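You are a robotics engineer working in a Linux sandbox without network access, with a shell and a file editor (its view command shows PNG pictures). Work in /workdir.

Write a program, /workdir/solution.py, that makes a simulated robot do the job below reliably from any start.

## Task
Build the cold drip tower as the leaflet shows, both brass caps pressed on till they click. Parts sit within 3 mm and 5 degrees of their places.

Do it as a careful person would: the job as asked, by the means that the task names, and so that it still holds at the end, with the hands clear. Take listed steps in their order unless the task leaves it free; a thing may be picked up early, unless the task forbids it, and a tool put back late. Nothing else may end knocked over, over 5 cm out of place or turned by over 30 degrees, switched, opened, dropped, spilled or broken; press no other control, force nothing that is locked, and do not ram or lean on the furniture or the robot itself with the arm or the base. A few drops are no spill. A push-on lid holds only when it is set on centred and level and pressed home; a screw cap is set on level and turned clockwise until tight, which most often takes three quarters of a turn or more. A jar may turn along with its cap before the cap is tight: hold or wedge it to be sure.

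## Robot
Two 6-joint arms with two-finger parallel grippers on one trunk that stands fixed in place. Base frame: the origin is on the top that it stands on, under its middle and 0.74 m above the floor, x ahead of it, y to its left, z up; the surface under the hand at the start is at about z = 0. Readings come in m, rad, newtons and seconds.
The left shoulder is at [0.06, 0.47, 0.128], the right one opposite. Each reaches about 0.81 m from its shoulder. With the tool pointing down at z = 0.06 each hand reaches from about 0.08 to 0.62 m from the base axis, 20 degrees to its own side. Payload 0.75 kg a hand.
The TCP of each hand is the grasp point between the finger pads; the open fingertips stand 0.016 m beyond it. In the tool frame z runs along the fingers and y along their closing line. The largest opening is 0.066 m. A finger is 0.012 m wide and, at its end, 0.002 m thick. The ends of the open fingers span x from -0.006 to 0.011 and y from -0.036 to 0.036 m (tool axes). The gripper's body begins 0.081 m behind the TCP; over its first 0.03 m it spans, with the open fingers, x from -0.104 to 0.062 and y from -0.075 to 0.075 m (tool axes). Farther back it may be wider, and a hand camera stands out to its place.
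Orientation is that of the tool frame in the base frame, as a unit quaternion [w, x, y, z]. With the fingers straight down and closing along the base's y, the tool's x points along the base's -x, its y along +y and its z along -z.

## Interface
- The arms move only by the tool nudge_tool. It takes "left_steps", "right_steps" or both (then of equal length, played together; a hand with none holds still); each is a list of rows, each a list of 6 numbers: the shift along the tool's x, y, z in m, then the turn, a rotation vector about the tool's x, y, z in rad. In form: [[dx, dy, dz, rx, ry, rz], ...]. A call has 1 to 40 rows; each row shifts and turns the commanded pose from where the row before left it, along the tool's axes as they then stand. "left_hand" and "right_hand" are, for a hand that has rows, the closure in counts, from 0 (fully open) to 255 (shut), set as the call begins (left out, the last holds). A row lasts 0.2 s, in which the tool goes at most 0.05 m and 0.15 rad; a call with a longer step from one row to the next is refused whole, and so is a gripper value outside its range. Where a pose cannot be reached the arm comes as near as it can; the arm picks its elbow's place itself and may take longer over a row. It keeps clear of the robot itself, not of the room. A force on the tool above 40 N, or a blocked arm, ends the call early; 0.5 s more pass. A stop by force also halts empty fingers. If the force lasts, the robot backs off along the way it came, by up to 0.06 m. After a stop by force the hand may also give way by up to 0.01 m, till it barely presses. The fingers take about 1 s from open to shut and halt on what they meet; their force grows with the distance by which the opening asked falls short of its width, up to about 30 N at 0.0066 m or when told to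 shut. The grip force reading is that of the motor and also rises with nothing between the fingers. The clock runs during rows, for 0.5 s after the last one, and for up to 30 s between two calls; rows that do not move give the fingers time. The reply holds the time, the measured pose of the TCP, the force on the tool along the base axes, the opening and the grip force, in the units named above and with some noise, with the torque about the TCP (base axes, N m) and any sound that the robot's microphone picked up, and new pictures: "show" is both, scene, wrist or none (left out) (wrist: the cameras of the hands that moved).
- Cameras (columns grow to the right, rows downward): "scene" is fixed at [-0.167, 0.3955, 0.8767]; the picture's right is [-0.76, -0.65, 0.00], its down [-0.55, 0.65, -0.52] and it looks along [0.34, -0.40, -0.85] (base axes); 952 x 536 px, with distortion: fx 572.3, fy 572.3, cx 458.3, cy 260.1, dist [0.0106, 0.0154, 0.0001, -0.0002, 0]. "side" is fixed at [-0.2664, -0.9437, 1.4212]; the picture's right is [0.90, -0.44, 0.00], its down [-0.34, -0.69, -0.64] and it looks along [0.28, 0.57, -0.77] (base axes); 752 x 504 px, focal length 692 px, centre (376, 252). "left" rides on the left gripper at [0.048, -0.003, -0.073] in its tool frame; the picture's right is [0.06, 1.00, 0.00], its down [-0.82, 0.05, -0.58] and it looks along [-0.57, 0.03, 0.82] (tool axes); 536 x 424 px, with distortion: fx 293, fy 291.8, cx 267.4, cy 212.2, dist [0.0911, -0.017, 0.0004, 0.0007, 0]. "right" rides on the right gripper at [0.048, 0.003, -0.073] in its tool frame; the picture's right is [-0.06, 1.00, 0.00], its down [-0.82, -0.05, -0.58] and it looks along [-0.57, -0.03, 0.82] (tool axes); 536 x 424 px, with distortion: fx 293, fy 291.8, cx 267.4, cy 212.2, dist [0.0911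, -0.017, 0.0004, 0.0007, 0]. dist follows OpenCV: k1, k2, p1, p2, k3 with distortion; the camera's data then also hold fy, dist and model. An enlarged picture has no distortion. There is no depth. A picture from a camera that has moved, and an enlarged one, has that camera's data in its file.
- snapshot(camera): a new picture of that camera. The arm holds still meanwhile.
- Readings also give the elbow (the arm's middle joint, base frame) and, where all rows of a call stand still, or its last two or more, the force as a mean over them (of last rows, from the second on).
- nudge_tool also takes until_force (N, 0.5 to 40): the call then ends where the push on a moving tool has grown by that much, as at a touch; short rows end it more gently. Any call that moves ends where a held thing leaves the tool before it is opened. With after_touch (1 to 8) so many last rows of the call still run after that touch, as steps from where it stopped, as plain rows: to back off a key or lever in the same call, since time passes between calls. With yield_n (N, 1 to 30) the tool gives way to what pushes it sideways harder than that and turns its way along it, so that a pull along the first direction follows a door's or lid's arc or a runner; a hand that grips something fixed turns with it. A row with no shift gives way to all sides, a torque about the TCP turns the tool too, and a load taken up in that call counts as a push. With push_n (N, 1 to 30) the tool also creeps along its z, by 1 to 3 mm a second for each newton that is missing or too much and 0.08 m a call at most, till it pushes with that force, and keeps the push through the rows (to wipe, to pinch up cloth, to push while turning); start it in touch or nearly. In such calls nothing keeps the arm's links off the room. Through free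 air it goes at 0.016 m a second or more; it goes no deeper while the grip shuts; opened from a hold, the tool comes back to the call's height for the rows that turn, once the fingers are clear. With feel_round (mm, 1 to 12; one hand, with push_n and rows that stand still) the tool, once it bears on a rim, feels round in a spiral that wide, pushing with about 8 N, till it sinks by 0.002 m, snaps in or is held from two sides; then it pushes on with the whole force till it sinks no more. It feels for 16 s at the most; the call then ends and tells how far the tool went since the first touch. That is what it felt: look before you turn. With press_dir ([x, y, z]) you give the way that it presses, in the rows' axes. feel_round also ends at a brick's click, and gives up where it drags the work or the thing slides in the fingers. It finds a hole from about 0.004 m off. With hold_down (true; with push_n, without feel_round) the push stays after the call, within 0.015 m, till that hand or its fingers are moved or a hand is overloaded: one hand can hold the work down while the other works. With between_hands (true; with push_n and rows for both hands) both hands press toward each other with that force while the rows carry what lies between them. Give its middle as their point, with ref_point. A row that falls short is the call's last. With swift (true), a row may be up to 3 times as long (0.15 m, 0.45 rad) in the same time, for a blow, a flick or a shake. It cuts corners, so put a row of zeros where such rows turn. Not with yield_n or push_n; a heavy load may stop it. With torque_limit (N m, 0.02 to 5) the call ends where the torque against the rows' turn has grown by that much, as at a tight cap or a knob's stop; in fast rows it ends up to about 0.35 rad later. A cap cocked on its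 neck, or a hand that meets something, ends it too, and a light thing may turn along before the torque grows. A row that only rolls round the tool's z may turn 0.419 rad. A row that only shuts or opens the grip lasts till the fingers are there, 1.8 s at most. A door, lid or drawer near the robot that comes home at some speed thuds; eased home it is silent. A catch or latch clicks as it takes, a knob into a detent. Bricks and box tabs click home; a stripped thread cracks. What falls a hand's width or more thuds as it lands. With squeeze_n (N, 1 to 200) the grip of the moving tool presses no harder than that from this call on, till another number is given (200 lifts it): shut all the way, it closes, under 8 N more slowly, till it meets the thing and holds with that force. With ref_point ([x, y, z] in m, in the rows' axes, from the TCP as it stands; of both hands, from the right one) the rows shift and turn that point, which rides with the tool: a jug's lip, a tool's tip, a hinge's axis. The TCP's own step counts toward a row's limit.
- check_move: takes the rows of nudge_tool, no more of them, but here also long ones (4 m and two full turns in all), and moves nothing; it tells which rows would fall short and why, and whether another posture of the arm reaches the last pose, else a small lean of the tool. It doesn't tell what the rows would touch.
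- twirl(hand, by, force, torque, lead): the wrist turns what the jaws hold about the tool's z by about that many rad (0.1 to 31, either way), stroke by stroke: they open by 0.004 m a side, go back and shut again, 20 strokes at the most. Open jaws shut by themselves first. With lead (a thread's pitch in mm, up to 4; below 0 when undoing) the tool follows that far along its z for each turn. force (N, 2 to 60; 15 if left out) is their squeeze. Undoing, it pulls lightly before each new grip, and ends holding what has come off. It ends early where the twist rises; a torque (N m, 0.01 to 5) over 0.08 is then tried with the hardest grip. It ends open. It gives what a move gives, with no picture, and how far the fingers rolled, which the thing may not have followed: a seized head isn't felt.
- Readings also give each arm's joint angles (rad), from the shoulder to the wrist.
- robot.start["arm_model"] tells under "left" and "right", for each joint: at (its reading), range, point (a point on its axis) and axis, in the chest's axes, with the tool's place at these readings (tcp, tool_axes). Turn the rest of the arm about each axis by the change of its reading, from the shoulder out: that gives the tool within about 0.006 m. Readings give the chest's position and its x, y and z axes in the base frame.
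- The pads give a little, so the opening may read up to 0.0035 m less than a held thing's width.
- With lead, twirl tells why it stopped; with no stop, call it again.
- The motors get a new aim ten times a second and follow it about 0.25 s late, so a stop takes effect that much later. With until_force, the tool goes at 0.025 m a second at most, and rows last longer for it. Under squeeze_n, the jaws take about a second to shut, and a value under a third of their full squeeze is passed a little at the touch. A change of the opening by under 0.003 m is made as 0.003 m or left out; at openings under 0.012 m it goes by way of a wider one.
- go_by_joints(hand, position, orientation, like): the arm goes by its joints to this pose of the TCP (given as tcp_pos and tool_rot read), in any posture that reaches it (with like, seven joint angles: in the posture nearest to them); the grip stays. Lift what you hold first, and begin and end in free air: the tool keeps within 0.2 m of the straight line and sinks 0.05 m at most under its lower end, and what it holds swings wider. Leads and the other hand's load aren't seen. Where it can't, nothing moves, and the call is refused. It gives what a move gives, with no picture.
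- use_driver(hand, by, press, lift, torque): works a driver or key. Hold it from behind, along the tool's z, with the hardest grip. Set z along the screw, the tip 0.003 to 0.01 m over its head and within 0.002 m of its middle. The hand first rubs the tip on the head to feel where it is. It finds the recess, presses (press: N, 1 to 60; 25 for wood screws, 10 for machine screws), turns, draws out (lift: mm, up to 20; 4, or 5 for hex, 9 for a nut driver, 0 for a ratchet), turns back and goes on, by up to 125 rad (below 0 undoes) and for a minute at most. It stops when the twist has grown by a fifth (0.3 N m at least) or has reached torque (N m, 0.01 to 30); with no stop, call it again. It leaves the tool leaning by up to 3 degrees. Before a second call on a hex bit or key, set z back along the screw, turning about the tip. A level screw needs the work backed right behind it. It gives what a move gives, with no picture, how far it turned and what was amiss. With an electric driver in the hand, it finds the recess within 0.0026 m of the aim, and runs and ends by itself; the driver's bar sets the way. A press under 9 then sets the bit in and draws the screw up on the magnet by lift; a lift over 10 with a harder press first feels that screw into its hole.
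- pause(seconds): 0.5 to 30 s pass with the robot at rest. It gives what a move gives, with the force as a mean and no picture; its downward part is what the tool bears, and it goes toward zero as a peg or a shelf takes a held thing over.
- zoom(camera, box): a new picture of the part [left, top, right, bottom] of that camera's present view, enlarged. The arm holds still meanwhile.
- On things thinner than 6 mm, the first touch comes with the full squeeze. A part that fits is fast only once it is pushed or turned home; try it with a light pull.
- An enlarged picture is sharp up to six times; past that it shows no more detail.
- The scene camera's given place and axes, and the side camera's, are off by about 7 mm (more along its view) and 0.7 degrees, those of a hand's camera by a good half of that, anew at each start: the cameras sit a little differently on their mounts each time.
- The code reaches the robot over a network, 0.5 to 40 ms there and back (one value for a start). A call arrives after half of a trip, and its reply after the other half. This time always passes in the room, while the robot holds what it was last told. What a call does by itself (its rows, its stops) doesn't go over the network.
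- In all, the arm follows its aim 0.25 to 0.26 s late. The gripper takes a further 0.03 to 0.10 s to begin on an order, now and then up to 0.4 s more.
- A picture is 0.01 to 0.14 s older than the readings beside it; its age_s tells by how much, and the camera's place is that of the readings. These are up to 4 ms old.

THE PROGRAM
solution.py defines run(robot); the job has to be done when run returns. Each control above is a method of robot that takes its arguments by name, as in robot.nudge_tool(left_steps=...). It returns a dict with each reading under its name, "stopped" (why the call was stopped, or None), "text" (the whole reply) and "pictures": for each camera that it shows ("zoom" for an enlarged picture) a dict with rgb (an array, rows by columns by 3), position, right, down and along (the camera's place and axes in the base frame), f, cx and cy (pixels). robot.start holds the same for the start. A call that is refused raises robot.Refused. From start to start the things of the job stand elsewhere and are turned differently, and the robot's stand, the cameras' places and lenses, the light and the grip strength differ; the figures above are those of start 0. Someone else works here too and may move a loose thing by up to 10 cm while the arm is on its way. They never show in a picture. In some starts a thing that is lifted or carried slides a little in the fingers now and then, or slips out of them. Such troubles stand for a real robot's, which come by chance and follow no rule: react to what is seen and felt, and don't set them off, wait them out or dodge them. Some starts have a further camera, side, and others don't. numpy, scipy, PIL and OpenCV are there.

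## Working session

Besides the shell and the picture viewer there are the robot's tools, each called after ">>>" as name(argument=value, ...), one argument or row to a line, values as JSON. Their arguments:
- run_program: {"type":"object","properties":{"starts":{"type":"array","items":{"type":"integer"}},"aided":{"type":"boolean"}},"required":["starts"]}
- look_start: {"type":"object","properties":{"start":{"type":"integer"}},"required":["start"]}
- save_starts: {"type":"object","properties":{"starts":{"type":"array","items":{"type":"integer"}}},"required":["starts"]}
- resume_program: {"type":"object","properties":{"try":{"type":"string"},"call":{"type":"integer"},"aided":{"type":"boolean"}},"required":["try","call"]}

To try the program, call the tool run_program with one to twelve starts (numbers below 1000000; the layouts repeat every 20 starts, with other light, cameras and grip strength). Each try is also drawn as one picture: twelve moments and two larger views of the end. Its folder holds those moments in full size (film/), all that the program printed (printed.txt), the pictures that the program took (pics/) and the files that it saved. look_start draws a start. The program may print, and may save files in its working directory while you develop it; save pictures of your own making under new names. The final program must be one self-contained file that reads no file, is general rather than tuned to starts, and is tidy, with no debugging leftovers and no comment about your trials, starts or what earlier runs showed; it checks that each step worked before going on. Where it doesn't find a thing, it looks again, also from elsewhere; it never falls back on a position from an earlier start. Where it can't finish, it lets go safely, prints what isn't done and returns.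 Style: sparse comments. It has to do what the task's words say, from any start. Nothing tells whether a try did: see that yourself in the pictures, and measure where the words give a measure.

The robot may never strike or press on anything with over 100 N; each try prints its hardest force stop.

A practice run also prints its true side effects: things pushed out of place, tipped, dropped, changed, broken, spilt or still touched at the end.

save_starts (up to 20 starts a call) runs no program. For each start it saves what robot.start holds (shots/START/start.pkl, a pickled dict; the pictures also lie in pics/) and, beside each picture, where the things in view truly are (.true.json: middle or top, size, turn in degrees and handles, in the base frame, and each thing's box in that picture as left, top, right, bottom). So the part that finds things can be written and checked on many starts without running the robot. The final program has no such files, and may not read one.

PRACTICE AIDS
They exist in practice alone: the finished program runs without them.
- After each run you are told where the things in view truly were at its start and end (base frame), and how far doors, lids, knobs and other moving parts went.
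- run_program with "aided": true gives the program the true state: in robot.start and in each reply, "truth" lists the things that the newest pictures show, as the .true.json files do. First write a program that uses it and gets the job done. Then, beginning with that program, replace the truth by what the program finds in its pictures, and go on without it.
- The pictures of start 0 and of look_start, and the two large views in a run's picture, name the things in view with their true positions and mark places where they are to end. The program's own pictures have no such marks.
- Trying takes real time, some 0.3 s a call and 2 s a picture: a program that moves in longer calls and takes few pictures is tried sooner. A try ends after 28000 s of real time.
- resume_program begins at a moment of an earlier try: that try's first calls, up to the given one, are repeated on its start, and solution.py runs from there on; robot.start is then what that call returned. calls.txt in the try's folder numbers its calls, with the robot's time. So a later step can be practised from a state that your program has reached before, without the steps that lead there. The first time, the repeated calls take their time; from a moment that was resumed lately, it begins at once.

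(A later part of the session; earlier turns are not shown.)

```bash
cd /workdir; cat dev/m2.py
```

```text
# Shapes, given in mm from the middle of the underside

class Shape:
    """Turned and boxy solids with the edges that a camera sees of them."""

    def __init__(self, clear=False):
        self.clear = clear
        self.rings, self.walls, self.lines, self.rods, self.slabs = [], [], [], [], []
        self.radius = self.height = 0

    def turned(self, profile, x=0, bore=0, socket=0):
        profile, x, bore = np.array(profile) * MM, x * MM, bore * MM
        self.rings += [(x, r, z) for r, z in profile]
        for (r0, z0), (r1, z1) in zip(profile, profile[1:]):
            if z1 > z0:
                self.rods.append((x, min(r0, r1), z0, z1, 1))
            if z1 > z0 + 3 * MM:
                self.walls.append((x, r0, z0, r1, z1))
        top = profile[-1, 1]
        self.rings += [(x, socket * MM, 0)] * bool(socket)
        if bore:
            self.rings += [(x, bore, top), (x, bore, 0)]
            self.rods.append((x, bore, 0, top, -1))
        self.radius, self.height = max(self.radius, abs(x) + profile[:, 0].max()), max(self.height, top)
        return self

    def slab(self, hx, hy, z0, z1, holes=(), backing=0):
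        hx, hy, z0, z1 = np.array([hx, hy, z0, z1]) * MM
        self.slabs.append((np.array([-hx, -hy, z0 - backing * MM]), np.array([hx, hy, z1])))
        corners = [(hx, hy), (-hx, hy), (-hx, -hy), (hx, -hy)]
        for a, b in zip(corners, corners[1:] + corners[:1]):
            edges = [(a + (z0,), b + (z0,)), (a + (z1,), b + (z1,)), (a + (z0,), a + (z1,))]
            self.lines += [e for e in edges if e not in self.lines]
        for x, r in np.array(holes).reshape(-1, 2) * MM:
            self.rings += [(x, r, z0), (x, r, z1)]
            self.rods.append((x, r, z0, z1, -1))
        self.radius, self.height = max(self.radius, np.hypot(hx, hy)), max(self.height, z1)
        return self

    @property
    def middle(self):
        return UP * self.height / 2

    @property
    def bulk(self):
        return np.hypot(self.radius, self.height / 2)

    @property
    def flip(self):
        return pose() if self.slabs else pose(2 * self.middle, about(0, np.pi))

    def skin(self):
        """Points along the edges and walls, and up the axis."""
        points = [self.outline(np.array(eye), 6 * MM)[0] for eye in ([9, 0, 0], [0, 9, 0])]
        return np.concatenate(points + [np.linspace([0, 0, 0], self.middle, 5)])

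    def outline(self, eye, step):
        """Points on the edges as seen from eye, their directions and the number of their edge."""
        segments = list(self.lines)
        for x, r0, z0, r1, z1 in self.walls:
            d, r = np.hypot(eye[0] - x, eye[1]), r0 + (r1 - r0) * (eye[2] - z0) / (z1 - z0)
            if abs(r) < 0.97 * d:
                for a in np.arctan2(eye[1], eye[0] - x) + np.array([1, -1]) * np.arccos(r / d):
                    c, s = np.cos(a), np.sin(a)
                    segments.append(((x + r0 * c, r0 * s, z0), (x + r1 * c, r1 * s, z1)))
        rings, segments = np.reshape(self.rings, (-1, 3)), np.reshape(segments, (-1, 2, 3))
        spans = segments[:, 1] - segments[:, 0]
        counts = np.r_[np.maximum(2 * np.pi * rings[:, 1] // step, 6), norm(spans, axis=1) // step + 1].astype(int)
        edge = np.repeat(np.arange(len(counts)), counts)
        t = (np.arange(len(edge)) - (np.cumsum(counts) - counts)[edge] + 0.5) / counts[edge]
        curved = edge < len(rings)
        (x, r, z), a, k = rings[edge[curved]].T, 2 * np.pi * t[curved], edge[~curved] - len(rings)
        points = np.r_[np.c_[x + r * np.cos(a), r * np.sin(a), z], segments[k, 0] + t[~curved, None] * spans[k]]
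        return points, np.r_[np.c_[-np.sin(a), np.cos(a), 0 * a], spans[k] / norm(spans[k], axis=1)[:, None]], edge

    def hides(self, eye, X):
        ray = np.where(abs(X - eye) < 1e-9, 1e-9, X - eye)
        inside, skin = np.zeros(len(X)), 0.15 * MM
        for low, high in self.slabs:
            a, b = (low + skin - eye) / ray, (high - skin - eye) / ray
            inside += np.maximum(0, np.maximum(a, b).min(1).clip(0, 1) - np.minimum(a, b).max(1).clip(0, 1))
        if self.rods:
            x, r, z0, z1, sign = np.array(self.rods).T[..., None]
            flat = ray[:, 0] ** 2 + ray[:, 1] ** 2
            mid = -(ray[:, 0] * (eye[0] - x) + ray[:, 1] * eye[1]) / flat
            half = np.sqrt(np.maximum(0, mid ** 2 - ((eye[0] - x) ** 2 + eye[1] ** 2 - (r - sign * skin) ** 2) / flat))
            a, b = (z0 + sign * skin - eye[2]) / ray[:, 2], (z1 - sign * skin - eye[2]) / ray[:, 2]
            enter, leave = np.maximum(np.minimum(a, b), mid - half), np.minimum(np.maximum(a, b), mid + half)
            inside += (sign * np.maximum(0, leave.clip(0, 1) - enter.clip(0, 1))).sum(0)
        return inside * norm(ray, axis=1) > 0.4 * MM

    def distance(self, X):
        """Distance of points from the solid, with its holes filled."""
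        d = np.full(X.shape[:-1], 1.0)
        for low, high in self.slabs:
            out = np.maximum(low - X, X - high)
            d = np.minimum(d, norm(np.maximum(out, 0), axis=-1) + np.minimum(out.max(-1), 0))
        for x, r, z0, z1, sign in self.rods:
            if sign > 0:
                a, b = np.hypot(X[..., 0] - x, X[..., 1]) - r, np.maximum(z0 - X[..., 2], X[..., 2] - z1)
                d = np.minimum(d, np.hypot(np.maximum(a, 0), np.maximum(b, 0)) + np.minimum(np.maximum(a, b), 0))
        return d


def pin(z, length):
    return [(4, z), (4, z + length - 1.8), (2.2, z + length)]


def lid(radius, plug, hole):
    return Shape().turned([(plug, 0), (plug, 6), (radius, 6), (radius, 12.5), (radius - 1.5, 14)], bore=hole)


def vessel(profile, cavity):
    """A clear part shows both its walls, and of their rings only those at the ends."""
    shape, inner = Shape(True).turned(profile), Shape().turned(cavity)
    shape.skin = Shape().turned(profile).skin
    shape.rings = [part.rings[k] for part in (shape, inner) for k in (0, -1)]
    shape.walls += inner.walls
    return shape


SHAPES = {
    'base': Shape().slab(100, 50, 0, 14).slab(100, 50, 14, 20, [(0, 28.75)])
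                   .turned(pin(20, 13), 72).turned(pin(20, 13), -72),
    'deck': Shape().slab(88, 28, 0, 10, [(0, 19.8), (72, 4.8), (-72, 4.8)]),
    'dark post': Shape().turned([(11, 0), (11, 84)] + pin(84, 23), socket=4.6),
    'pale post': Shape().turned([(11, 0), (11, 70)] + pin(70, 23), socket=4.6),
    'white lid': lid(23, 18, 7),
    'black lid': lid(24, 20.5, 5.5),
    'blue lid': lid(29, 25, 8),
    'cap': Shape().turned([(10, 0), (10, 16), (5, 22)], socket=4.6),
    'plunger': Shape().turned([(20.5, 0), (20.5, 3)] + pin(3, 51)),
    'needle': Shape().turned([(3.5, 0), (3.5, 8), (12, 8), (12, 12), (3, 12), (3, 68), (6.5, 68), (6.5, 80.2), (4.7, 82)]),
    'carafe': vessel([(28, 0), (28, 39.5), (22, 54), (22, 60)], [(25, 3.5), (25, 39.5), (19, 52.5), (19, 59)]),
    'chamber': Shape().turned([(18, 0), (18, 12), (24, 12), (24, 54)]),
    'glass': vessel([(18.5, 0), (18.5, 12), (24, 12), (29, 24), (29, 60)], [(16, 12), (20.5, 12), (26, 24), (26, 59)]),
    'board': Shape().slab(134, 125, 0, 10),
    'ring': Shape().turned([(12, 0), (12, 10)]),
    'peg': Shape().turned(pin(0, 12)),
    'leaflet': Shape().slab(148.5, 210, 0, 1, backing=130),
}
FIXTURES = [(Shape().turned([(114, 0), (114, 86), (78, 86), (78, 190)]), pose(shoulder(side) * [1, 1, 0]))
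            for side in (-1, 1)]
FIXTURES += [(Shape().turned([(65, 0), (65, 90)]), pose()),
             (Shape().turned([(42, 0), (42, 700)]), pose(R=about(1, -0.2)))]
OPEN = 66 * MM
BODY = np.array([(x, y, -98, 23) for x in (-12, 12) for y in (-56, -28, 0, 28, 56)]
                + [(-82, 0, -104, 29), (-50, 0, -112, 23), (42, 0, -92, 24), (0, 0, -135, 40), (0, 0, -170, 40)]) * MM


def finger(opening, sign, back):
    """Corners of a finger's cross sections, at these distances behind its tip."""
    back = np.array(back)[:, None, None]
    corners = np.array([[8.5, 1.9, 16], [8.5, 0, 16], [-1.4, 0, 16], [-1.4, 1.9, 16]]) * MM + [0, opening / 2, 0]
    flare = np.array([[0.2, 0.44, 0], [0.2, 0.1, 0], [-0.37, 0.1, 0], [-0.37, 0.44, 0]])
    return (corners + np.minimum(back, 0.065) * flare - back * UP) * [1, sign, 1]


def arm_balls(frames):
    """Middles and radii of balls that cover an arm and the body of its hand."""
    shoulder_at, elbow, wrist = [frames[j][..., None, :3, 3] for j in (1, 2, 4)]
    t = np.linspace(0, 1, 7)[:, None]
    middles = [apply(frames[-1], BODY[:, :3]), wrist + t * (elbow - wrist), elbow + t[1:3] * (shoulder_at - elbow)]
    return np.concatenate(middles, -2), np.r_[BODY[:, 3], np.full(9, 0.042)]


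def finger_edges(opening):
    shape = Shape()
    for sign in (1, -1):
        tip, near, far = finger(opening, sign, [0, 2 * MM, 48 * MM])
        shape.lines += [(near[0], far[0]), (near[2], far[2]), (tip[1], tip[2])]
    shape.radius = 0.1
    return shape


def mount(side):
    axes = np.c_[[-0.06 * side, 1, 0.001], [-0.817, -0.049 * side, -0.575], [-0.574, -0.035 * side, 0.818]]
    return pose([0.048, 0.003 * side, -0.073], Rotation.from_matrix(axes).as_matrix())


# Pictures

OPPONENT = np.array([[0.33, 0.34, 0.33], [1.5, -1.5, 0], [0.5, 0.5, -1]], np.float32)
DIRECTIONS = 8
# Brightness, redness and blueness against the table top: mean and spread
TINTS = {
    'table': ([0.05, -0.005, -0.02], [0.3, 0.013, 0.04]), 'board': ([-0.21, 0.055, -0.02], [0.3, 0.017, 0.055]),
    'base': ([-0.55, 0.23, 0.03], [0.35, 0.04, 0.08]), 'deck': ([-0.7, 0.24, 0.01], [0.3, 0.035, 0.07]),
    'dark post': ([-1.28, 0.12, -0.03], [0.3, 0.05, 0.11]), 'pale post': ([-0.85, 0.035, -0.19], [0.35, 0.03, 0.11]),
    'white lid': ([0.35, 0.01, 0.16], [0.17, 0.015, 0.03]), 'black lid': ([-0.75, 0.02, 0.33], [0.35, 0.02, 0.06]),
    'blue lid': ([-0.37, -0.12, 0.56], [0.5, 0.08, 0.13]), 'plunger': ([-0.1, 0.03, 0.23], [0.55, 0.02, 0.07]),
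    'cap': ([-1.05, -0.13, -0.72], [0.45, 0.1, 0.25]), 'needle': ([-1.0, -0.12, -0.7], [0.55, 0.09, 0.27]),
    'carafe': ([-0.27, -0.02, 0.08], [0.2, 0.035, 0.06]), 'chamber': ([-0.74, 0.09, -0.24], [0.2, 0.03, 0.12]),
    'glass': ([-0.31, -0.09, 0.19], [0.23, 0.045, 0.08]),
}


class View:
    """A hand camera's picture, with the stance of both arms when it was taken."""

    def __init__(self, hand, picture, stance):
        self.hand, self.stance = hand, stance
        self.f, self.centre = picture['f'], np.array([picture['cx'], picture['cy']])
        self.rgb = np.ascontiguousarray(picture['rgb'])
        self.size = np.array(self.rgb.shape[1::-1])
        whole = np.ones(self.rgb.shape[:2], np.uint8)
        if 'dist' in picture:
            K, square = [np.array([[self.f, 0, picture['cx']], [0, fy, picture['cy']], [0, 0, 1]])
                         for fy in (picture['fy'], self.f)]
            maps = cv2.initUndistortRectifyMap(K, np.array(picture['dist'], float), None, square,
                                               tuple(self.size), cv2.CV_32FC1)
            self.rgb, whole = cv2.remap(self.rgb, *maps, cv2.INTER_CUBIC), cv2.remap(whole, *maps, cv2.INTER_NEAREST)
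        self.whole = cv2.erode(whole, np.ones((9, 9), np.uint8), borderType=cv2.BORDER_CONSTANT, borderValue=0) > 0
        self.free, self.depth = self.whole, self.whole * np.uint8(255)
        image = cv2.GaussianBlur(self.rgb.astype(np.float32), (0, 0), 0.8) @ OPPONENT.T
        self.slope = (4 * np.dstack([cv2.Sobel(image, -1, 1, 0), cv2.Sobel(image, -1, 0, 1)])).astype(np.int16)
        self.light = (cv2.GaussianBlur(image[..., 0], (0, 0), 3) / 1.2 + 20).astype(np.uint8)
        self.evidence = self.tint = None

    def project(self, X):
        return X[..., :2] / np.maximum(X[..., 2:], 5 * MM) * self.f + self.centre

    def index(self, u, step=1):
        i = (u + 0.5).astype(np.int32)
        return i[..., 1].clip(0, self.size[1] - 1) // step, i[..., 0].clip(0, self.size[0] - 1) // step

    def blank(self, solids):
        """Notes how near the robot is in each pixel, given points of its convex pieces in camera axes."""
        depth = np.full(self.whole.shape, 255, np.uint8)
        for corners in sorted((c[c[:, 2] > 8 * MM] for c in solids), key=lambda c: -c[:, 2].sum() / (len(c) + 1e-9)):
            if len(corners) > 2:
                hull = cv2.convexHull(self.project(corners).round().astype(np.int32))
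                cv2.fillConvexPoly(depth, hull, min(int(corners[:, 2].mean() / (4 * MM)), 254))
        self.depth = cv2.erode(depth, np.ones((9, 9), np.uint8)) * self.whole
        self.free = self.depth == 255

    def likeness(self, kind, white):
        """How much more each pixel has this kind's colour than that of the wood; half size."""
        if self.tint is None:
            small = cv2.resize(self.rgb, tuple((self.size + 1) // 2), interpolation=cv2.INTER_AREA)
            mix = np.array([[1 / 3, 1 / 3, 1 / 3], [1, -1.4, 0.4], [-0.05, -1.05, 0.95]])
            self.tint = (np.log(small / white + 0.06) @ mix.T).astype(np.float32)
        density = {}
        for name in {kind, 'table', 'board'}:
            mean, sd = np.float32(TINTS[name])
            density[name] = (1 + ((self.tint - mean) ** 2) @ sd ** -2 / 6) ** -4.5
        return density[kind] / (sum(density.values()) + 0.01)

    def peaks(self, u, n, reach):
        """Offsets and strengths of the three clearest edges across each outline point."""
        s, t = np.arange(-reach - 0.5, reach + 0.6, 0.5), n[:, ::-1] * [1, -1]
        line = u[:, None] + s[:, None] * n[:, None]
        g = sum(cv2.remap(self.slope, (line + k * t[:, None]).astype(np.float32), None, cv2.INTER_LINEAR) / 96
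                for k in (-1.5, 0, 1.5))
        across, along = [norm(g[..., :3] * d[:, None, :1] + g[..., 3:] * d[:, None, 1:], axis=-1) for d in (n, t)]
        a, b, c = across[:, :-2], across[:, 1:-1], across[:, 2:]
        peak = (b > a) & (b >= c)
        offset = s[1:-1] + peak * 0.25 * (a - c) / np.minimum(a - 2 * b + c, -1e-6)
        strength = peak * np.maximum(b - 1.5 * along[:, 1:-1], 0) / self.light[self.index(u)][:, None]
        best = np.argsort(-strength, axis=1)[:, :3]
        return np.take_along_axis(offset, best, 1), np.take_along_axis(strength, best, 1)

    def edge_maps(self):
        """How much an edge of each direction stands out near each pixel: roughly and closely."""
        if self.evidence is None:
            g = self.slope.astype(np.float32)
            xx, xy, yy = [cv2.GaussianBlur((a * b).sum(-1), (0, 0), 0.8) / (32.0 * self.light) ** 2
                          for a, b in ((g[..., :3], g[..., :3]), (g[..., :3], g[..., 3:]), (g[..., 3:], g[..., 3:]))]
            rough, close, half = [], [], tuple((self.size + 1) // 2)
            for angle in np.arange(DIRECTIONS) * 2 * np.pi / DIRECTIONS:
                lean = (xx - yy) / 2 * np.float32(np.cos(angle)) + xy * np.float32(np.sin(angle))
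                e = np.maximum(np.sqrt(abs((xx + yy) / 2 + lean)) - np.sqrt(abs((xx + yy) / 2 - lean)), 0)
                e = self.whole * e / (e + 0.03)
                small = cv2.resize(e, half, interpolation=cv2.INTER_AREA)
                wide = cv2.GaussianBlur(cv2.dilate(small, np.ones((3, 3), np.uint8)), (0, 0), 1.2)
                rough.append(wide - cv2.blur(wide, (15, 15)))
                close.append(e - cv2.resize(cv2.blur(small, (9, 9)), tuple(self.size)))
            self.evidence = [(127 * np.array(m)).astype(np.int8) for m in (rough, close)]
        return self.evidence


class Sight:
    """The outline of a thing as one view should show it."""

    def __init__(self, view, camera, thing, scene, spacing=5):
        self.view, self.thing, self.camera, self.pose = view, thing, camera, scene[thing]
        shape, seen = thing.shape, inv(camera) @ self.pose
        eye, middle = inv(seen)[:3, 3], apply(seen, shape.middle)
        self.range = norm(middle)
        X, D, edge = shape.outline(eye, spacing * max(self.range, 0.06) / view.f)
        Xc = apply(seen, X)
        pixel = view.index(view.project(Xc))
        keep = view.depth[pixel] * (4 * MM) > Xc[:, 2] + 12 * MM
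        if thing.parent == view.hand:
            between = abs(apply(thing.origin, X)[:, 1]) < view.stance[view.hand].opening / 2 + MM
            keep |= view.whole[pixel] & between
        keep &= Xc[:, 2] > 0.02
        for other, T in scene.items():
            if keep.any() and not other.shape.clear and other.kind != 'fingers':
                c = apply(inv(camera) @ T, other.shape.middle)
                t = np.clip(c @ middle / self.range ** 2, 0, 1)
                if norm(c - t * middle) < other.shape.bulk + shape.bulk:
                    back = inv(T)
                    keep[keep] = ~other.shape.hides(apply(back, camera[:3, 3]), apply(back @ self.pose, X[keep]))
        self.X, self.edge, Xc = X[keep], edge[keep], Xc[keep]
        self.u = view.project(Xc)
        t = view.project(Xc + 1e-4 * D[keep] @ seen[:3, :3].T) - self.u
        self.n = t[:, ::-1] * [-1, 1] / (norm(t, axis=1, keepdims=True) + 1e-12)
        g = np.c_[self.n, -(self.n * Xc[:, :2]).sum(1) / Xc[:, 2]] / Xc[:, 2:] * view.f @ seen[:3, :3]
        self.J = np.c_[g, np.cross(self.X, g)]
        self.A, self.support = np.eye(6), 0

    def measure(self, reach):
        self.offsets, strength = self.view.peaks(self.u, self.n, reach)
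        self.weights = strength ** 2 / (strength ** 2 + 0.025 ** 2)

    def pull(self, moved, blur):
        """Normal equations for the thing's twist. Each edge may be off as a whole."""
        error = self.offsets - (self.J @ moved)[:, None]
        p = self.weights * np.exp(-0.5 * (error / blur) ** 2)
        self.support = p.max(1).mean()
        p = p / (p.sum(1, keepdims=True) + 0.15) / (0.3 + 0.5 * blur ** 2)
        A = np.c_[self.J, (p * error).sum(1) / (p.sum(1) + 1e-9)]
        weighted, edges = A * p.sum(1)[:, None], self.edge == np.unique(self.edge)[:, None]
        sums, bias = edges @ weighted, 0.25 ** 2 + (0.15 * MM * self.view.f / self.range) ** 2
        N = A.T @ weighted - sums.T @ (sums / (edges @ p.sum(1) + 1 / bias)[:, None])
        return N[:6, :6], N[:6, 6]

    def rate(self, moves, level, count):
        """Mean edge evidence along the outline, for each of these twists of the thing."""
        k = np.linspace(0, len(self.X) - 1, min(count, len(self.X))).astype(int)
        direction = np.round(np.arctan2(*self.n[k].T[::-1]) * DIRECTIONS / np.pi).astype(int) % DIRECTIONS
        rows, columns = self.view.index(self.moved(moves, self.X[k]), 2 - level)
        return self.view.edge_maps()[level][direction, rows, columns].mean(1) / 127

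    def moved(self, moves, X):
        M = inv(self.camera) @ self.pose @ twist(moves)
        return self.view.project(apply(M.astype(np.float32), X.astype(np.float32)))


def search(sights, P, rng, tries=200, rounds=4, rate=Sight.rate):
    """The change of the unknowns, within P, that lays the outlines on the pictures best, and its rating."""
    if not sights:
        return np.zeros(len(P)), 0
    weights = np.sqrt([len(s.X) for s in sights])
    weights, count = weights / weights.sum(), int(np.clip(300 / len(sights), 30, 120))
    G = np.vstack([np.linalg.qr(s.J, 'r') @ s.A * np.sqrt(w / len(s.X)) for w, s in zip(weights, sights)])
    values, vectors = np.linalg.eigh(G @ P @ G.T)
    pixels = np.sqrt(np.maximum(values[-9:], 1e-3))
    basis = P @ G.T @ vectors[:, -9:] / pixels
    z = rng.normal(size=(2 * tries, len(pixels))) * rng.uniform(0.3, 1.3, (2 * tries, 1))
    z[0] = 0
    for k in range(rounds):
        rating = weights @ [rate(s, z @ (s.A @ basis).T, int(k >= rounds / 2), count) for s in sights]
        order = np.argsort(0.002 * (z ** 2).sum(1) - rating)
        top = z[order[:max(24 >> k, 4)]]
        z = top[np.arange(tries) % len(top)]
        stride = 0.4 * (1 + pixels[-1] * 0.7 ** k) ** rng.uniform(size=(tries, 1))
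        z[len(top):] += (rng.normal(size=z.shape) / np.hypot(2, pixels / stride))[len(top):]
    return basis @ top[0], rating[order[0]]


# What is known of the arms and the things, as one Gaussian

class Thing:
    """Its pose is a small twist away from origin, on its parent: a thing, a hand's name or None."""

    def __init__(self, kind, shape=None):
        self.kind, self.shape = kind, shape or SHAPES[kind]
        self.parent, self.origin = None, np.eye(4)


class Stance:
    def __init__(self, q, opening, key):
        self.q, self.opening, self.key = q, opening, key


def spread(shift, turn):
    return np.diag(np.r_[np.broadcast_to(shift, 3) * MM, np.radians(np.broadcast_to(turn, 3))] ** 2)


LOCAL = spread(0.4, 0.07)
STAGES = (5, 2.2), (3, 1.2), (2, 0.8)


class Belief:
    def __init__(self):
        self.span, self.things = {}, []
        self.x, self.prior, self.P = np.zeros(0), np.zeros(0), np.zeros((0, 0))
        self.rng = np.random.default_rng(0)
        for hand in SIDE:
            sd = np.tile(np.repeat([0.7 * MM, 0.0012], 3), (6, 1))
            sd[0] = np.repeat([4 * MM, 0.007], 3)
            sd[range(6), np.add(AXES, 3)] = [0.01, 0.01, 0.01, 0.04, 0.04, 0.04]
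            self.put((hand, 'links'), np.diag(np.r_[sd.ravel(), 0.008, 0.008, 0.008] ** 2))
            self.put((hand, 'mount'), spread([3, 3, 5], 0.3))
            self.put(hand, LOCAL)

    def put(self, key, cov):
        """Adds a group of unknowns, or begins anew with it."""
        if key not in self.span:
            self.span[key] = np.arange(len(cov)) + len(self.x)
            self.x, self.prior, self.P = [np.pad(a, (0, len(cov))) for a in (self.x, self.prior, self.P)]
        i = self.span[key]
        self.x[i] = self.prior[i] = self.P[i] = self.P[:, i] = 0
        self.P[np.ix_(i, i)] = cov

    def drop(self, key):
        keep = np.ones(len(self.x), bool)
        keep[self.span.pop(key)] = False
        self.x, self.prior, self.P = self.x[keep], self.prior[keep], self.P[np.ix_(keep, keep)]
        self.span = {k: np.cumsum(keep)[i] - 1 for k, i in self.span.items()}

    def loosen(self, key, cov, keep=1.0):
        i = self.span[key]
        self.x[i] *= keep
        self.prior[i] *= keep
        self.P[i] *= keep
        self.P[:, i] *= keep
        self.P[np.ix_(i, i)] += cov

    def set(self, thing, origin, cov, parent=None):
        thing.origin, thing.parent = origin, parent
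        self.put(thing, cov)
        if thing not in self.things:
            self.things.append(thing)

    def forget(self, thing):
        self.things.remove(thing)
        self.drop(thing)

    def corrected(self, key, T, W):
        T, W = T @ twist(self.x[self.span[key]]), W.copy()
        W[:, self.span[key]] = adjoint(T)
        return T, W

    def chain(self, hand, q):
        """True frames of the joints and the tool at these readings, and the loads that bend the links."""
        side, x = SIDE[hand], self.x[self.span[hand, 'links']]
        ideal, errors = links(side, q), twist(x[:36].reshape(6, 6))
        T, frames, loads = np.eye(4), [], []
        for j, axis in enumerate(AXES):
            step = inv(ideal[j - 1]) @ ideal[j] if j else ideal[0]
            frames.append(T @ pose(step[..., :3, 3]) @ errors[j])
            T = frames[j] @ pose(R=step[..., :3, :3])
            if j in (2, 3, 4):
                lever, hinge = ideal[5 if j > 2 else 2][..., :3, 2], ideal[j][..., :3, axis]
                loads.append(lever[..., 0] * hinge[..., 1] - lever[..., 1] * hinge[..., 0])
                T = T @ pose(R=about(axis, x[34 + j] * loads[-1]))
        return frames + [T @ flange(side)], loads

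    def tool(self, hand, q):
        return self.chain(hand, q)[0][-1] @ twist(self.x[self.span[hand]])

    def solve(self, hand, T):
        """The readings at which the tool truly has these poses."""
        side, x = SIDE[hand], self.x[self.span[hand, 'links']]
        offsets = x[:36].reshape(6, 6)[range(6), np.add(AXES, 3)] * np.where(np.equal(AXES, 2), side, 1)
        q = inverse(side, T) - offsets
        for _ in range(3):
            q = inverse(side, forward(side, q + offsets) @ inv(self.tool(hand, q)) @ T) - offsets
        return q

    def posed(self, hand, stance):
        """True pose of the tool, and how it moves with each unknown."""
        (frames, loads), i = self.chain(hand, stance.q), self.span[hand, 'links']
        W = np.zeros((6, len(self.x)))
        W[:, i[:36]] = np.hstack([adjoint(T) for T in frames[:6]])
        W[:, i[36:]] = W[:, i[[6 * j + 3 + AXES[j] for j in (2, 3, 4)]]] * loads
        return self.corrected(stance.key, frames[-1], W)

    def frames(self, view):
        """Poses of the view's camera and of all things at its time, each with its derivatives."""
        found = {hand: self.posed(hand, s) for hand, s in view.stance.items()}
        found[None] = np.eye(4), np.zeros((6, len(self.x)))
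        for thing in sorted(self.things, key=lambda t: isinstance(t.parent, Thing)):
            T, W = found[thing.parent]
            found[thing] = self.corrected(thing, T @ thing.origin, W)
        T, W = found[view.hand]
        return self.corrected((view.hand, 'mount'), T @ mount(SIDE[view.hand]), W), found

    def where(self, thing):
        """Pose of a thing in the base frame, or in the tool's if it is held."""
        T = thing.origin @ twist(self.x[self.span[thing]])
        return self.where(thing.parent) @ T if isinstance(thing.parent, Thing) else T

    def cover(self, view):
        camera, solids = self.frames(view)[0][0], []
        ball = apply(pose(R=about(2, np.arange(8) * np.pi / 4)), np.array([1.0, 0, 0]))
        for hand, stance in view.stance.items():
            frames = [inv(camera) @ T for T in self.chain(hand, stance.q)[0]]
            for sign in (1, -1):
                cuts = apply(frames[-1], finger(stance.opening, sign, np.linspace(0, 0.1, 11)))
                solids += list(np.concatenate([cuts[:-1], cuts[1:]], 1))
            if hand != view.hand:
                solids += [middle + 1.15 * radius * ball for middle, radius in zip(*arm_balls(frames))]
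        view.blank(solids)

    def sights(self, views, things, spacing=5, least=12):
        result = []
        for view in views:
            (camera, W), found = self.frames(view)
            scene = {thing: found[thing][0] for thing in self.things}
            for thing in things:
                c = apply(inv(camera) @ scene[thing], thing.shape.middle)
                margin = view.size / 2 + view.f * thing.shape.bulk / max(c[2] - thing.shape.bulk, 0.01)
                if norm(c) < 0.65 and (abs(view.project(c) - view.size / 2) < margin).all():
                    sight = Sight(view, camera, thing, scene, spacing)
                    sight.A = adjoint(inv(sight.pose)) @ (found[thing][1] - W)
                    result += [sight] * (len(sight.X) >= least)
        return result

    def shake(self, sights, P, **effort):
        move, rating = search(sights, P, self.rng, **effort)
        self.x = self.x + move
        return rating

    def fit(self, views, things, stages=STAGES):
        """Fits everything to the edges in these views; returns the covariance and the sights."""
        P, sights = self.P, []
        for reach, blur in stages:
            sights, start = self.sights(views, things), self.x
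            for sight in sights:
                sight.measure(reach)
            for _ in range(3 * bool(sights)):
                pulls = [s.pull(s.A @ (self.x - start), blur) for s in sights]
                trust = np.clip([(s.support - 0.15) / 0.15 for s in sights], 0, 1)
                A = np.vstack([s.A for s in sights])
                H = A.T @ np.vstack([w * N @ s.A for w, s, (N, _) in zip(trust, sights, pulls)])
                g = A.T @ np.concatenate([w * b for w, (_, b) in zip(trust, pulls)])
                P = np.linalg.solve(np.eye(len(g)) + self.P @ H, self.P)
                self.x = self.prior + P @ (g + H @ (self.x - self.prior))
        return (P + P.T) / 2, sights

    def accept(self, P):
        self.prior, self.P = self.x.copy(), P
```

```bash
cd /workdir; cat dev/m3.py dev/m5.py
```

```text
# Finding the things

CLEARNESS = {'carafe': 0.14, 'pale post': 0.18, 'board': 0.17, 'base': 0.17, 'deck': 0.22, 'dark post': 0.24,
             'chamber': 0.26, 'glass': 0.22, 'needle': 0.29}
SURE, LIKELY = 0.75, 0.45
CELL = 6 * MM
FIELD = np.arange(0.0, 0.56, CELL), np.arange(-0.6, 0.6, CELL), np.array([6, 16, 28, 42, 58, 76, 96]) * MM


def rests(shape):
    """The ways in which a shape may rest, with its middle over the origin."""
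    if shape.slabs:
        turns = list(about(2, np.arange(12) * np.pi / 12))
    else:
        turns = [np.eye(3), about(0, np.pi)]
        if shape.height > shape.radius:
            turns += list(about(2, np.arange(10) * np.pi / 5) @ about(1, np.pi / 2))
    poses = [pose(-R @ shape.middle, R) for R in turns]
    return [shifted(T, UP * (5 * MM - apply(T, shape.skin)[:, 2].min())) for T in poses]


def votes(shape, maps, voxels):
    """For each way to rest, how well the colours fit the shape at each place on the table."""
    total = sum(likeness[pixel] * weight for likeness, (pixel, weight) in zip(maps, voxels))
    volume = (total / (sum(weight for _, weight in voxels) + 0.3)).reshape([len(axis) for axis in FIELD])
    near = np.arange(-np.ceil(shape.bulk / CELL) - 3, np.ceil(shape.bulk / CELL) + 4) * CELL
    heat = []
    for T in rests(shape):
        d = shape.distance(apply(inv(T), grid(near, near, FIELD[2]))).reshape(len(near), len(near), -1)
        inside, around = d < 3 * MM, (d > 8 * MM) & (d < 20 * MM) & (d < 3 * MM).any((0, 1))
        kernel = (inside / inside.sum() - 0.7 * around / around.sum()).astype(np.float32)
        heat.append(sum(cv2.filter2D(volume[..., k], -1, kernel[..., k], borderType=cv2.BORDER_CONSTANT)
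                        for k in np.flatnonzero(inside.any((0, 1)))))
    return np.array(heat)


def facing(stages, spot):
    """The nearest stages that have this spot in view."""
    stages = sorted(stages, key=lambda s: norm(s[1][:3, 3] - spot))
    return [s for s in stages if s[0].whole[s[0].index(s[0].project(apply(inv(s[1]), spot)))]][:9]


class World(Belief):
    def __init__(self):
        super().__init__()
        self.white = {}

    def calibrate(self, hand, views):
        """Takes the table's colour and the camera's place on the hand from its own pictures."""
        view = views[0]
        rgb = np.sort([v.rgb for v in views], axis=0)[-3]
        still = View(hand, dict(rgb=rgb, f=view.f, cx=view.centre[0], cy=view.centre[1]), view.stance)
        still.whole, still.depth = view.whole, view.depth
        fingers = Thing('fingers', finger_edges(view.stance[hand].opening))
        self.set(fingers, np.eye(4), spread(0.05, 0.05), hand)
        self.shake(self.sights([still], [fingers]), self.P, tries=1500, rounds=6)
        self.accept(self.fit([still], [fingers])[0])
        self.forget(fingers)
        for view in views:
            self.cover(view)
        pixels = np.concatenate([view.rgb[::6, ::6][view.free[::6, ::6]] for view in views]).astype(float)
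        pixels = pixels[np.argsort(pixels.sum(1))]
        self.white[hand] = np.median(pixels[len(pixels) // 2:len(pixels) * 9 // 10], axis=0)

    def register(self, base, views):
        """Finds the base and the arms' errors together, first by colour and then by edges."""
        spots = grid(np.arange(-120, 121, 16), np.arange(-72, 73, 16), [20]) * MM
        inside = (abs(spots[:, :2]) < [0.1, 0.05]).all(1) & (norm(spots[:, :2], axis=1) > 0.027)
        weights = np.where(inside, 1 / inside.sum(), -1 / (~inside).sum())
        maps = {v: cv2.GaussianBlur((v.likeness('base', self.white[v.hand]) - 0.5) * v.free[::2, ::2], (0, 0), 2)
                for v in views}

        def patch(sight, moves, *_):
            return maps[sight.view][sight.view.index(sight.moved(moves, spots), 2)] @ weights

        found = []
        for yaw in (0, np.pi / 2):
            self.x = self.prior.copy()
            self.set(base, pose([0.27, 0, 0], about(2, yaw)), spread([70, 70, 0], [0, 0, 35]))
            rating = self.shake(self.sights(views, [base], 12, 5), self.P, tries=400, rounds=8, rate=patch)
            found.append((rating, self.x.copy(), self.where(base)))
        _, self.x, T = max(found, key=first)
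        self.set(base, T, spread([20, 20, 0], [0, 0, 8]))
        self.shake(self.sights(views, [base], 12, 5), self.P / 4, rounds=6, rate=patch)
        self.shake(self.sights(views, [base]), self.P / 16, tries=300, rounds=6)
        P, sights = self.fit(views, [base], ((8, 3.5),) + STAGES)
        if len(sights) < 4 or np.percentile([s.support for s in sights], 25) < 0.45:
            self.x = self.prior.copy()
            return False
        self.accept(P)
        return True

    def voxels(self, views, level=0):
        """Pixels and weights, for each view, of a grid over this level."""
        points, result = (grid(*FIELD) + UP * level).astype(np.float32), []
        for view in views:
            X = apply(inv(self.frames(view)[0][0]).astype(np.float32), points)
            u = view.project(X)
            weight = (view.free[view.index(u)] & (X[:, 2] > 0.03)) / (1 + ((X * X).sum(1) / 0.1) ** 2)
            result.append((tuple(i.astype(np.int16) for i in view.index(u, 2)), weight))
        return level, result

    def stages(self, thing, views):
        """For each view: the camera, the poses of the other things and the likeness to the thing's colour."""
        return [(view, camera, {t: found[t][0] for t in self.things}, view.likeness(thing.kind, self.white[view.hand]))
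                for view in views for (camera, _), found in [self.frames(view)]]

    def match(self, thing, T, stages, cov, rounds=2, **effort):
        """Refines a guess at a thing's pose by its edges, with the rest held; rates it by edges and colour."""
        for k in range(rounds):
            sights = [Sight(view, camera, thing, {**scene, thing: T}) for view, camera, scene, _ in stages]
            sights = sorted((s for s in sights if len(s.X) >= 10), key=lambda s: -len(s.X))[:7]
            move, rating = search(sights, cov / 6 ** k, self.rng, **effort)
            T = T @ twist(move)
        inner, colours = apply(T, 0.88 * thing.shape.skin + 0.12 * thing.shape.middle), [[0]]
        for view, camera, _, likeness in stages:
            u = view.project(apply(inv(camera), inner))
            colours.append(likeness[view.index(u[view.free[view.index(u)]], 2)])
        rating *= np.concatenate(colours).mean() * (0.8 if T[2, 2] < -0.7 else 1) * (len(sights) > 1)
        return rating / CLEARNESS.get(thing.kind, 0.33), T

    def air(self, thing, T):
        """Distance of the thing from the nearest other one or the table; below zero where it reaches in."""
        gaps = [apply(T, thing.shape.skin)[:, 2].min()]
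        for other in self.things:
            if other.parent not in SIDE and other is not thing and not ('post' in thing.kind and other.kind == 'peg'):
                between = inv(self.where(other)) @ T
                gaps += [other.shape.distance(apply(between, thing.shape.skin)).min(),
                         thing.shape.distance(apply(inv(between), other.shape.skin)).min()]
        return min(gaps)

    def find(self, thing, views, voxels, allowed=None):
        """Looks for a thing all over a level; returns how well it was seen, about 1 for well, and its pose."""
        shape, stages, (level, pixels) = thing.shape, self.stages(thing, views), voxels
        heat = votes(shape, [stage[3] for stage in stages], pixels)
        cells = grid(*FIELD[:2], [level]).reshape(*heat.shape[1:], 3)
        heat *= allowed(cells) if allowed else 1
        for solid, T in FIXTURES + [(t.shape, self.where(t)) for t in self.things if t.kind in (thing.kind, 'leaflet')]:
            heat[:, solid.distance(apply(inv(T), cells + UP * 0.02)) < 15 * MM] = 0
        cov, best = spread([9, 6, 5], [3, 3, 8]) if shape.slabs else spread([6, 6, 5], [12, 12, 0]), (0, None)
        for _ in range(5):
            spot = cells[np.unravel_index(heat.max(0).argmax(), heat.shape[1:])]
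            close, nearest = norm(cells - spot, axis=-1) < 0.6 * shape.bulk + CELL, facing(stages, spot)
            ranks = heat[:, close].max(1)
            guesses = [self.match(thing, shifted(T, cells[close][k]), nearest[:6], cov, 1, tries=100)
                       for T, rank, k in zip(rests(shape), ranks, heat[:, close].argmax(1))
                       if rank > max(0.7 * ranks.max(), 0.05)]
            guesses = [T for _, T in sorted(guesses, key=first, reverse=True)[:2]]
            for T in guesses + [T @ shape.flip for T in guesses[:1]]:
                rating, T = self.match(thing, T, nearest, cov / 2, 3)
                best = max(best, (rating * np.interp(abs(self.air(thing, T)), [3 * MM, 10 * MM], [1, 0]), T), key=first)
            if best[0] > SURE and thing.kind != 'board':
                break
            heat[:, close] = 0
        return best

    def probe(self, thing, views, T):
        """Like find, for a thing that may have fallen onto this seat."""
        stages, cov = facing(self.stages(thing, views), T[:3, 3]), spread([4, 4, 5], [10, 10, 3])
        return max((self.match(thing, shifted(guess, UP * height), stages, cov, 3)
                    for guess in (T, T @ thing.shape.flip) for height in (0, 8 * MM, 20 * MM)), key=first)


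# Moving and looking

FAINT = {'carafe': 0.17, 'glass': 0.22}


class Trouble(Exception):
    pass


class Arm:
    """An arm's readings and its commanded joint angles, which lead them by sag and friction."""

    def __init__(self, hand):
        self.hand, self.side = hand, SIDE[hand]
        self.q = self.aim = self.opening = self.load = None
        self.way, self.bias = np.zeros(6), np.zeros((2, 6))

    def lag(self, q, way):
        r = norm((links(self.side, q)[4][:3, 3] - shoulder(self.side))[:2])
        sag = np.array([0, -0.055 * r, -0.005, 0, -0.002, 0])
        friction = np.array([0.002, 0.006 + 0.03 * r, 0.009, 0.002, 0.004, 0.003])
        return sag + way * friction + (1 + way) / 2 * self.bias[0] + (1 - way) / 2 * self.bias[1]

    def aims(self, path):
        result, last = [], self.q
        for q in path:
            moving = abs(q - last) > [0.0005, 0.0008, 0.0008, 0.002, 0.002, 0.004]
            self.way, last = np.where(moving, np.sign(q - last), self.way), np.where(moving, q, last)
            result.append(q + self.lag(q, self.way))
        return result

    def learn(self, goal):
        self.bias += np.array([self.way >= 0, self.way <= 0]) * 0.5 * np.clip(goal - self.q, -0.015, 0.015)

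    def rows(self, aims):
        """Rows that lead through these aims, none of them too long."""
        poses = forward(self.side, np.array([self.aim] + list(aims)))
        self.aim, rows = aims[-1], []
        for row in untwist(inv(poses[:-1]) @ poses[1:]):
            n = int(max(norm(row[:3]) / 0.048, norm(row[3:]) / 0.145)) + 1
            parts = twist(np.outer(np.arange(n + 1) / n, row))
            rows += untwist(inv(parts[:-1]) @ parts[1:]).tolist()
        return rows


def eased(count):
    t = np.arange(1, count + 1)[:, None] / count
    return t - 0.4 * np.sin(2 * np.pi * t) / (2 * np.pi)


def swing(side, nodes):
    """Postures, a row apart, that lead through the nodes."""
    path = []
    for a, b in zip(nodes, nodes[1:]):
        poses = forward(side, np.linspace(a, b, 11))
        steps = untwist(inv(poses[:-1]) @ poses[1:])
        count = 10 * max(norm(steps[:, :3], axis=1).max() / 0.03, norm(steps[:, 3:], axis=1).max() / 0.1)
        path += list(a + (b - a) * eased(int(count) + 1))
    return path


def other(hand):
    return 'left' if hand == 'right' else 'right'


def jaws(hand, opening):
    if opening is None:
        return {}
    return {hand + '_hand': int(np.interp(opening / MM, [0, 10, 19, 35, 50, 66], [255, 220, 180, 120, 60, 0]))}


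class Rig(Planner):
    def __init__(self, robot):
        super().__init__()
        self.robot, self.arms = robot, {hand: Arm(hand) for hand in SIDE}
        self.clicked, self.seen = False, []
        self.read(robot.start)
        for hand in SIDE:
            self.relax(hand)

    def read(self, reply):
        self.reply = reply
        for hand, arm in self.arms.items():
            q = read_joints(hand, reply)
            keep = 1 if arm.q is None else np.exp(-norm(q - arm.q) / 0.5)
            self.loosen(hand, LOCAL * (1 - keep ** 2), keep)
            arm.q, arm.opening = q, reply[hand + '_width']

    def relax(self, hand):
        """Makes the command agree with where the arm is."""
        arm = self.arms[hand]
        arm.aim, arm.way, T = arm.q, np.zeros(6), forward(arm.side, arm.q)
        turn = np.roll(Rotation.from_matrix(T[:3, :3]).as_quat(), 1)
        with contextlib.suppress(self.robot.Refused):
            self.read(self.robot.go_by_joints(hand=hand, position=T[:3, 3].tolist(), orientation=turn.tolist(),
                                              like=list(self.reply[hand + '_joint angles'])))

    def send(self, rows, rest=1, **options):
        """Plays the rows of one or both hands; raises Trouble if they are cut short."""
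        count = max(len(r) for r in rows.values()) + rest
        rows = {hand: r + [[0.0] * 6] * (count - len(r)) for hand, r in rows.items()}
        for k in range(0, count, 40):
            self.read(self.robot.nudge_tool(**{hand + '_steps': r[k:k + 40] for hand, r in rows.items()}, **options))
            self.clicked |= re.search('heard:.*(snap|click)', self.reply['text']) is not None
            if self.reply['stopped'] or 'out of reach' in self.reply['text']:
                why = self.reply['stopped'] or 'out of reach'
                for hand in rows:
                    self.relax(hand)
                raise Trouble(f'the move was cut short: {why}')

    def follow(self, paths, learn=True, **options):
        self.send({hand: self.arms[hand].rows(self.arms[hand].aims(path)) for hand, path in paths.items()}, **options)
        for hand in paths if learn else ():
            self.arms[hand].learn(paths[hand][-1])

    def tcp(self, hand):
        return self.tool(hand, self.arms[hand].q)

    def glide(self, hand, T, stride=8 * MM, **options):
        """Moves the tool along a straight line."""
        start = self.tcp(hand)
        move = untwist(inv(start) @ T)
        count = int(max(norm(move[:3]) / stride, norm(move[3:]) / 0.05)) + 1
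        path = self.solve(hand, start @ twist(eased(count) * move))
        if not (abs(np.diff(np.r_[[self.arms[hand].q], path], axis=0)) < 0.5).all():
            raise Trouble('a straight move is out of reach')
        self.follow({hand: path}, **options)

    def bulk(self, hand, q=None):
        """The balls of an arm that the other one has to avoid."""
        arm = self.arms[hand]
        middles, radii = self.balls(hand, arm.q if q is None else q, arm.opening, self.cargo(hand))
        keep = (radii > 0.01) | (np.arange(len(radii)) % 7 == 0)
        return middles[..., keep, :].reshape(-1, 3), np.resize(np.maximum(radii[keep], 0.01), middles[..., keep, 0].size)

    def cargo(self, hand):
        load = self.arms[hand].load
        return load and (load, self.where(load))

    def travel(self, hand, goals, opening=None, oust=True):
        """Moves to the first of these postures; the other arm makes way for all of them if it has to."""
        arm, mate, goals = self.arms[hand], other(hand), np.reshape(goals, (-1, 6))
        for k in range(6):
            (middles, radii), (places, sizes) = self.bulk(hand, goals), self.bulk(mate)
            if oust and (k == 2 or (norm(middles[:, None] - places, axis=-1) - radii[:, None] - sizes).min() < 8 * MM):
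                self.travel(mate, rest_posture(mate), oust=False)
                oust = False
            nodes = self.route(hand, arm.q, goals[0], opening or arm.opening, self.cargo(hand), self.bulk(mate))
            if nodes is not None:
                return self.follow({hand: swing(arm.side, nodes)}, **jaws(hand, opening))
        raise Trouble(f'the {hand} arm finds no free way')

    def grip(self, hand, opening):
        self.send({hand: []}, rest=2 if opening else 5, **jaws(hand, opening))

    def snap(self, hands, keys=None):
        stance = {hand: Stance(arm.q, arm.opening, keys[hand] if keys else hand) for hand, arm in self.arms.items()}
        return [View(hand, self.robot.snapshot(camera=hand)['pictures'][hand], stance) for hand in hands]

    def look(self, hands, doubts=()):
        """Takes pictures and updates all that is known. Doubts are things and how far they may have moved."""
        views = self.snap(hands)
        for view in views:
            self.cover(view)
        for thing in self.things:
            if thing.parent in SIDE:
                self.loosen(thing, spread(0.15, 0.3))
            elif thing.kind in GRIPS:
                self.loosen(thing, spread(0.04, [0.03, 0.03, 0]))
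            elif thing.kind in ('base', 'board'):
                self.loosen(thing, spread([0.15, 0.15, 0], [0, 0, 0.05]))
        steady = [t for t in self.things if t not in dict(doubts)]
        self.shake(self.sights(views, steady, 8), self.P, tries=60)
        if doubts:
            self.fit(views, steady, STAGES[:2])
        for thing, cov in doubts:
            self.recheck(thing, views, cov)
        P, self.seen = self.fit(views, self.things)
        self.accept(P)
        return views

    def recheck(self, thing, views, cov):
        """Searches round a thing's place, and far along each of its axes, and takes a clearly better one."""
        sights = self.sights(views, [thing])
        for sight in sights:
            sight.A = np.eye(6)
        here = search(sights, spread(0.4, 0.4), self.rng, tries=40)[1]
        ranges = [cov] + [cov / 9 + spread(13 * axis, 0) for axis in np.eye(3)]
        move, rating = max((search(sights, P, self.rng, tries=300, rounds=6) for P in ranges), key=lambda f: f[1])
        if rating > 1.12 * here + 0.015:
            self.set(thing, thing.origin @ twist(self.x[self.span[thing]]) @ twist(move), cov / 4, thing.parent)

    def present(self, *things, least=0.3):
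        """Whether the last pictures bore out enough of these things' outlines, as far as they were in view."""
        sights = [s for s in self.seen if s.thing in things]
        return sum(len(s.X) * (s.support - FAINT.get(s.thing.kind, least)) for s in sights) >= 0
```

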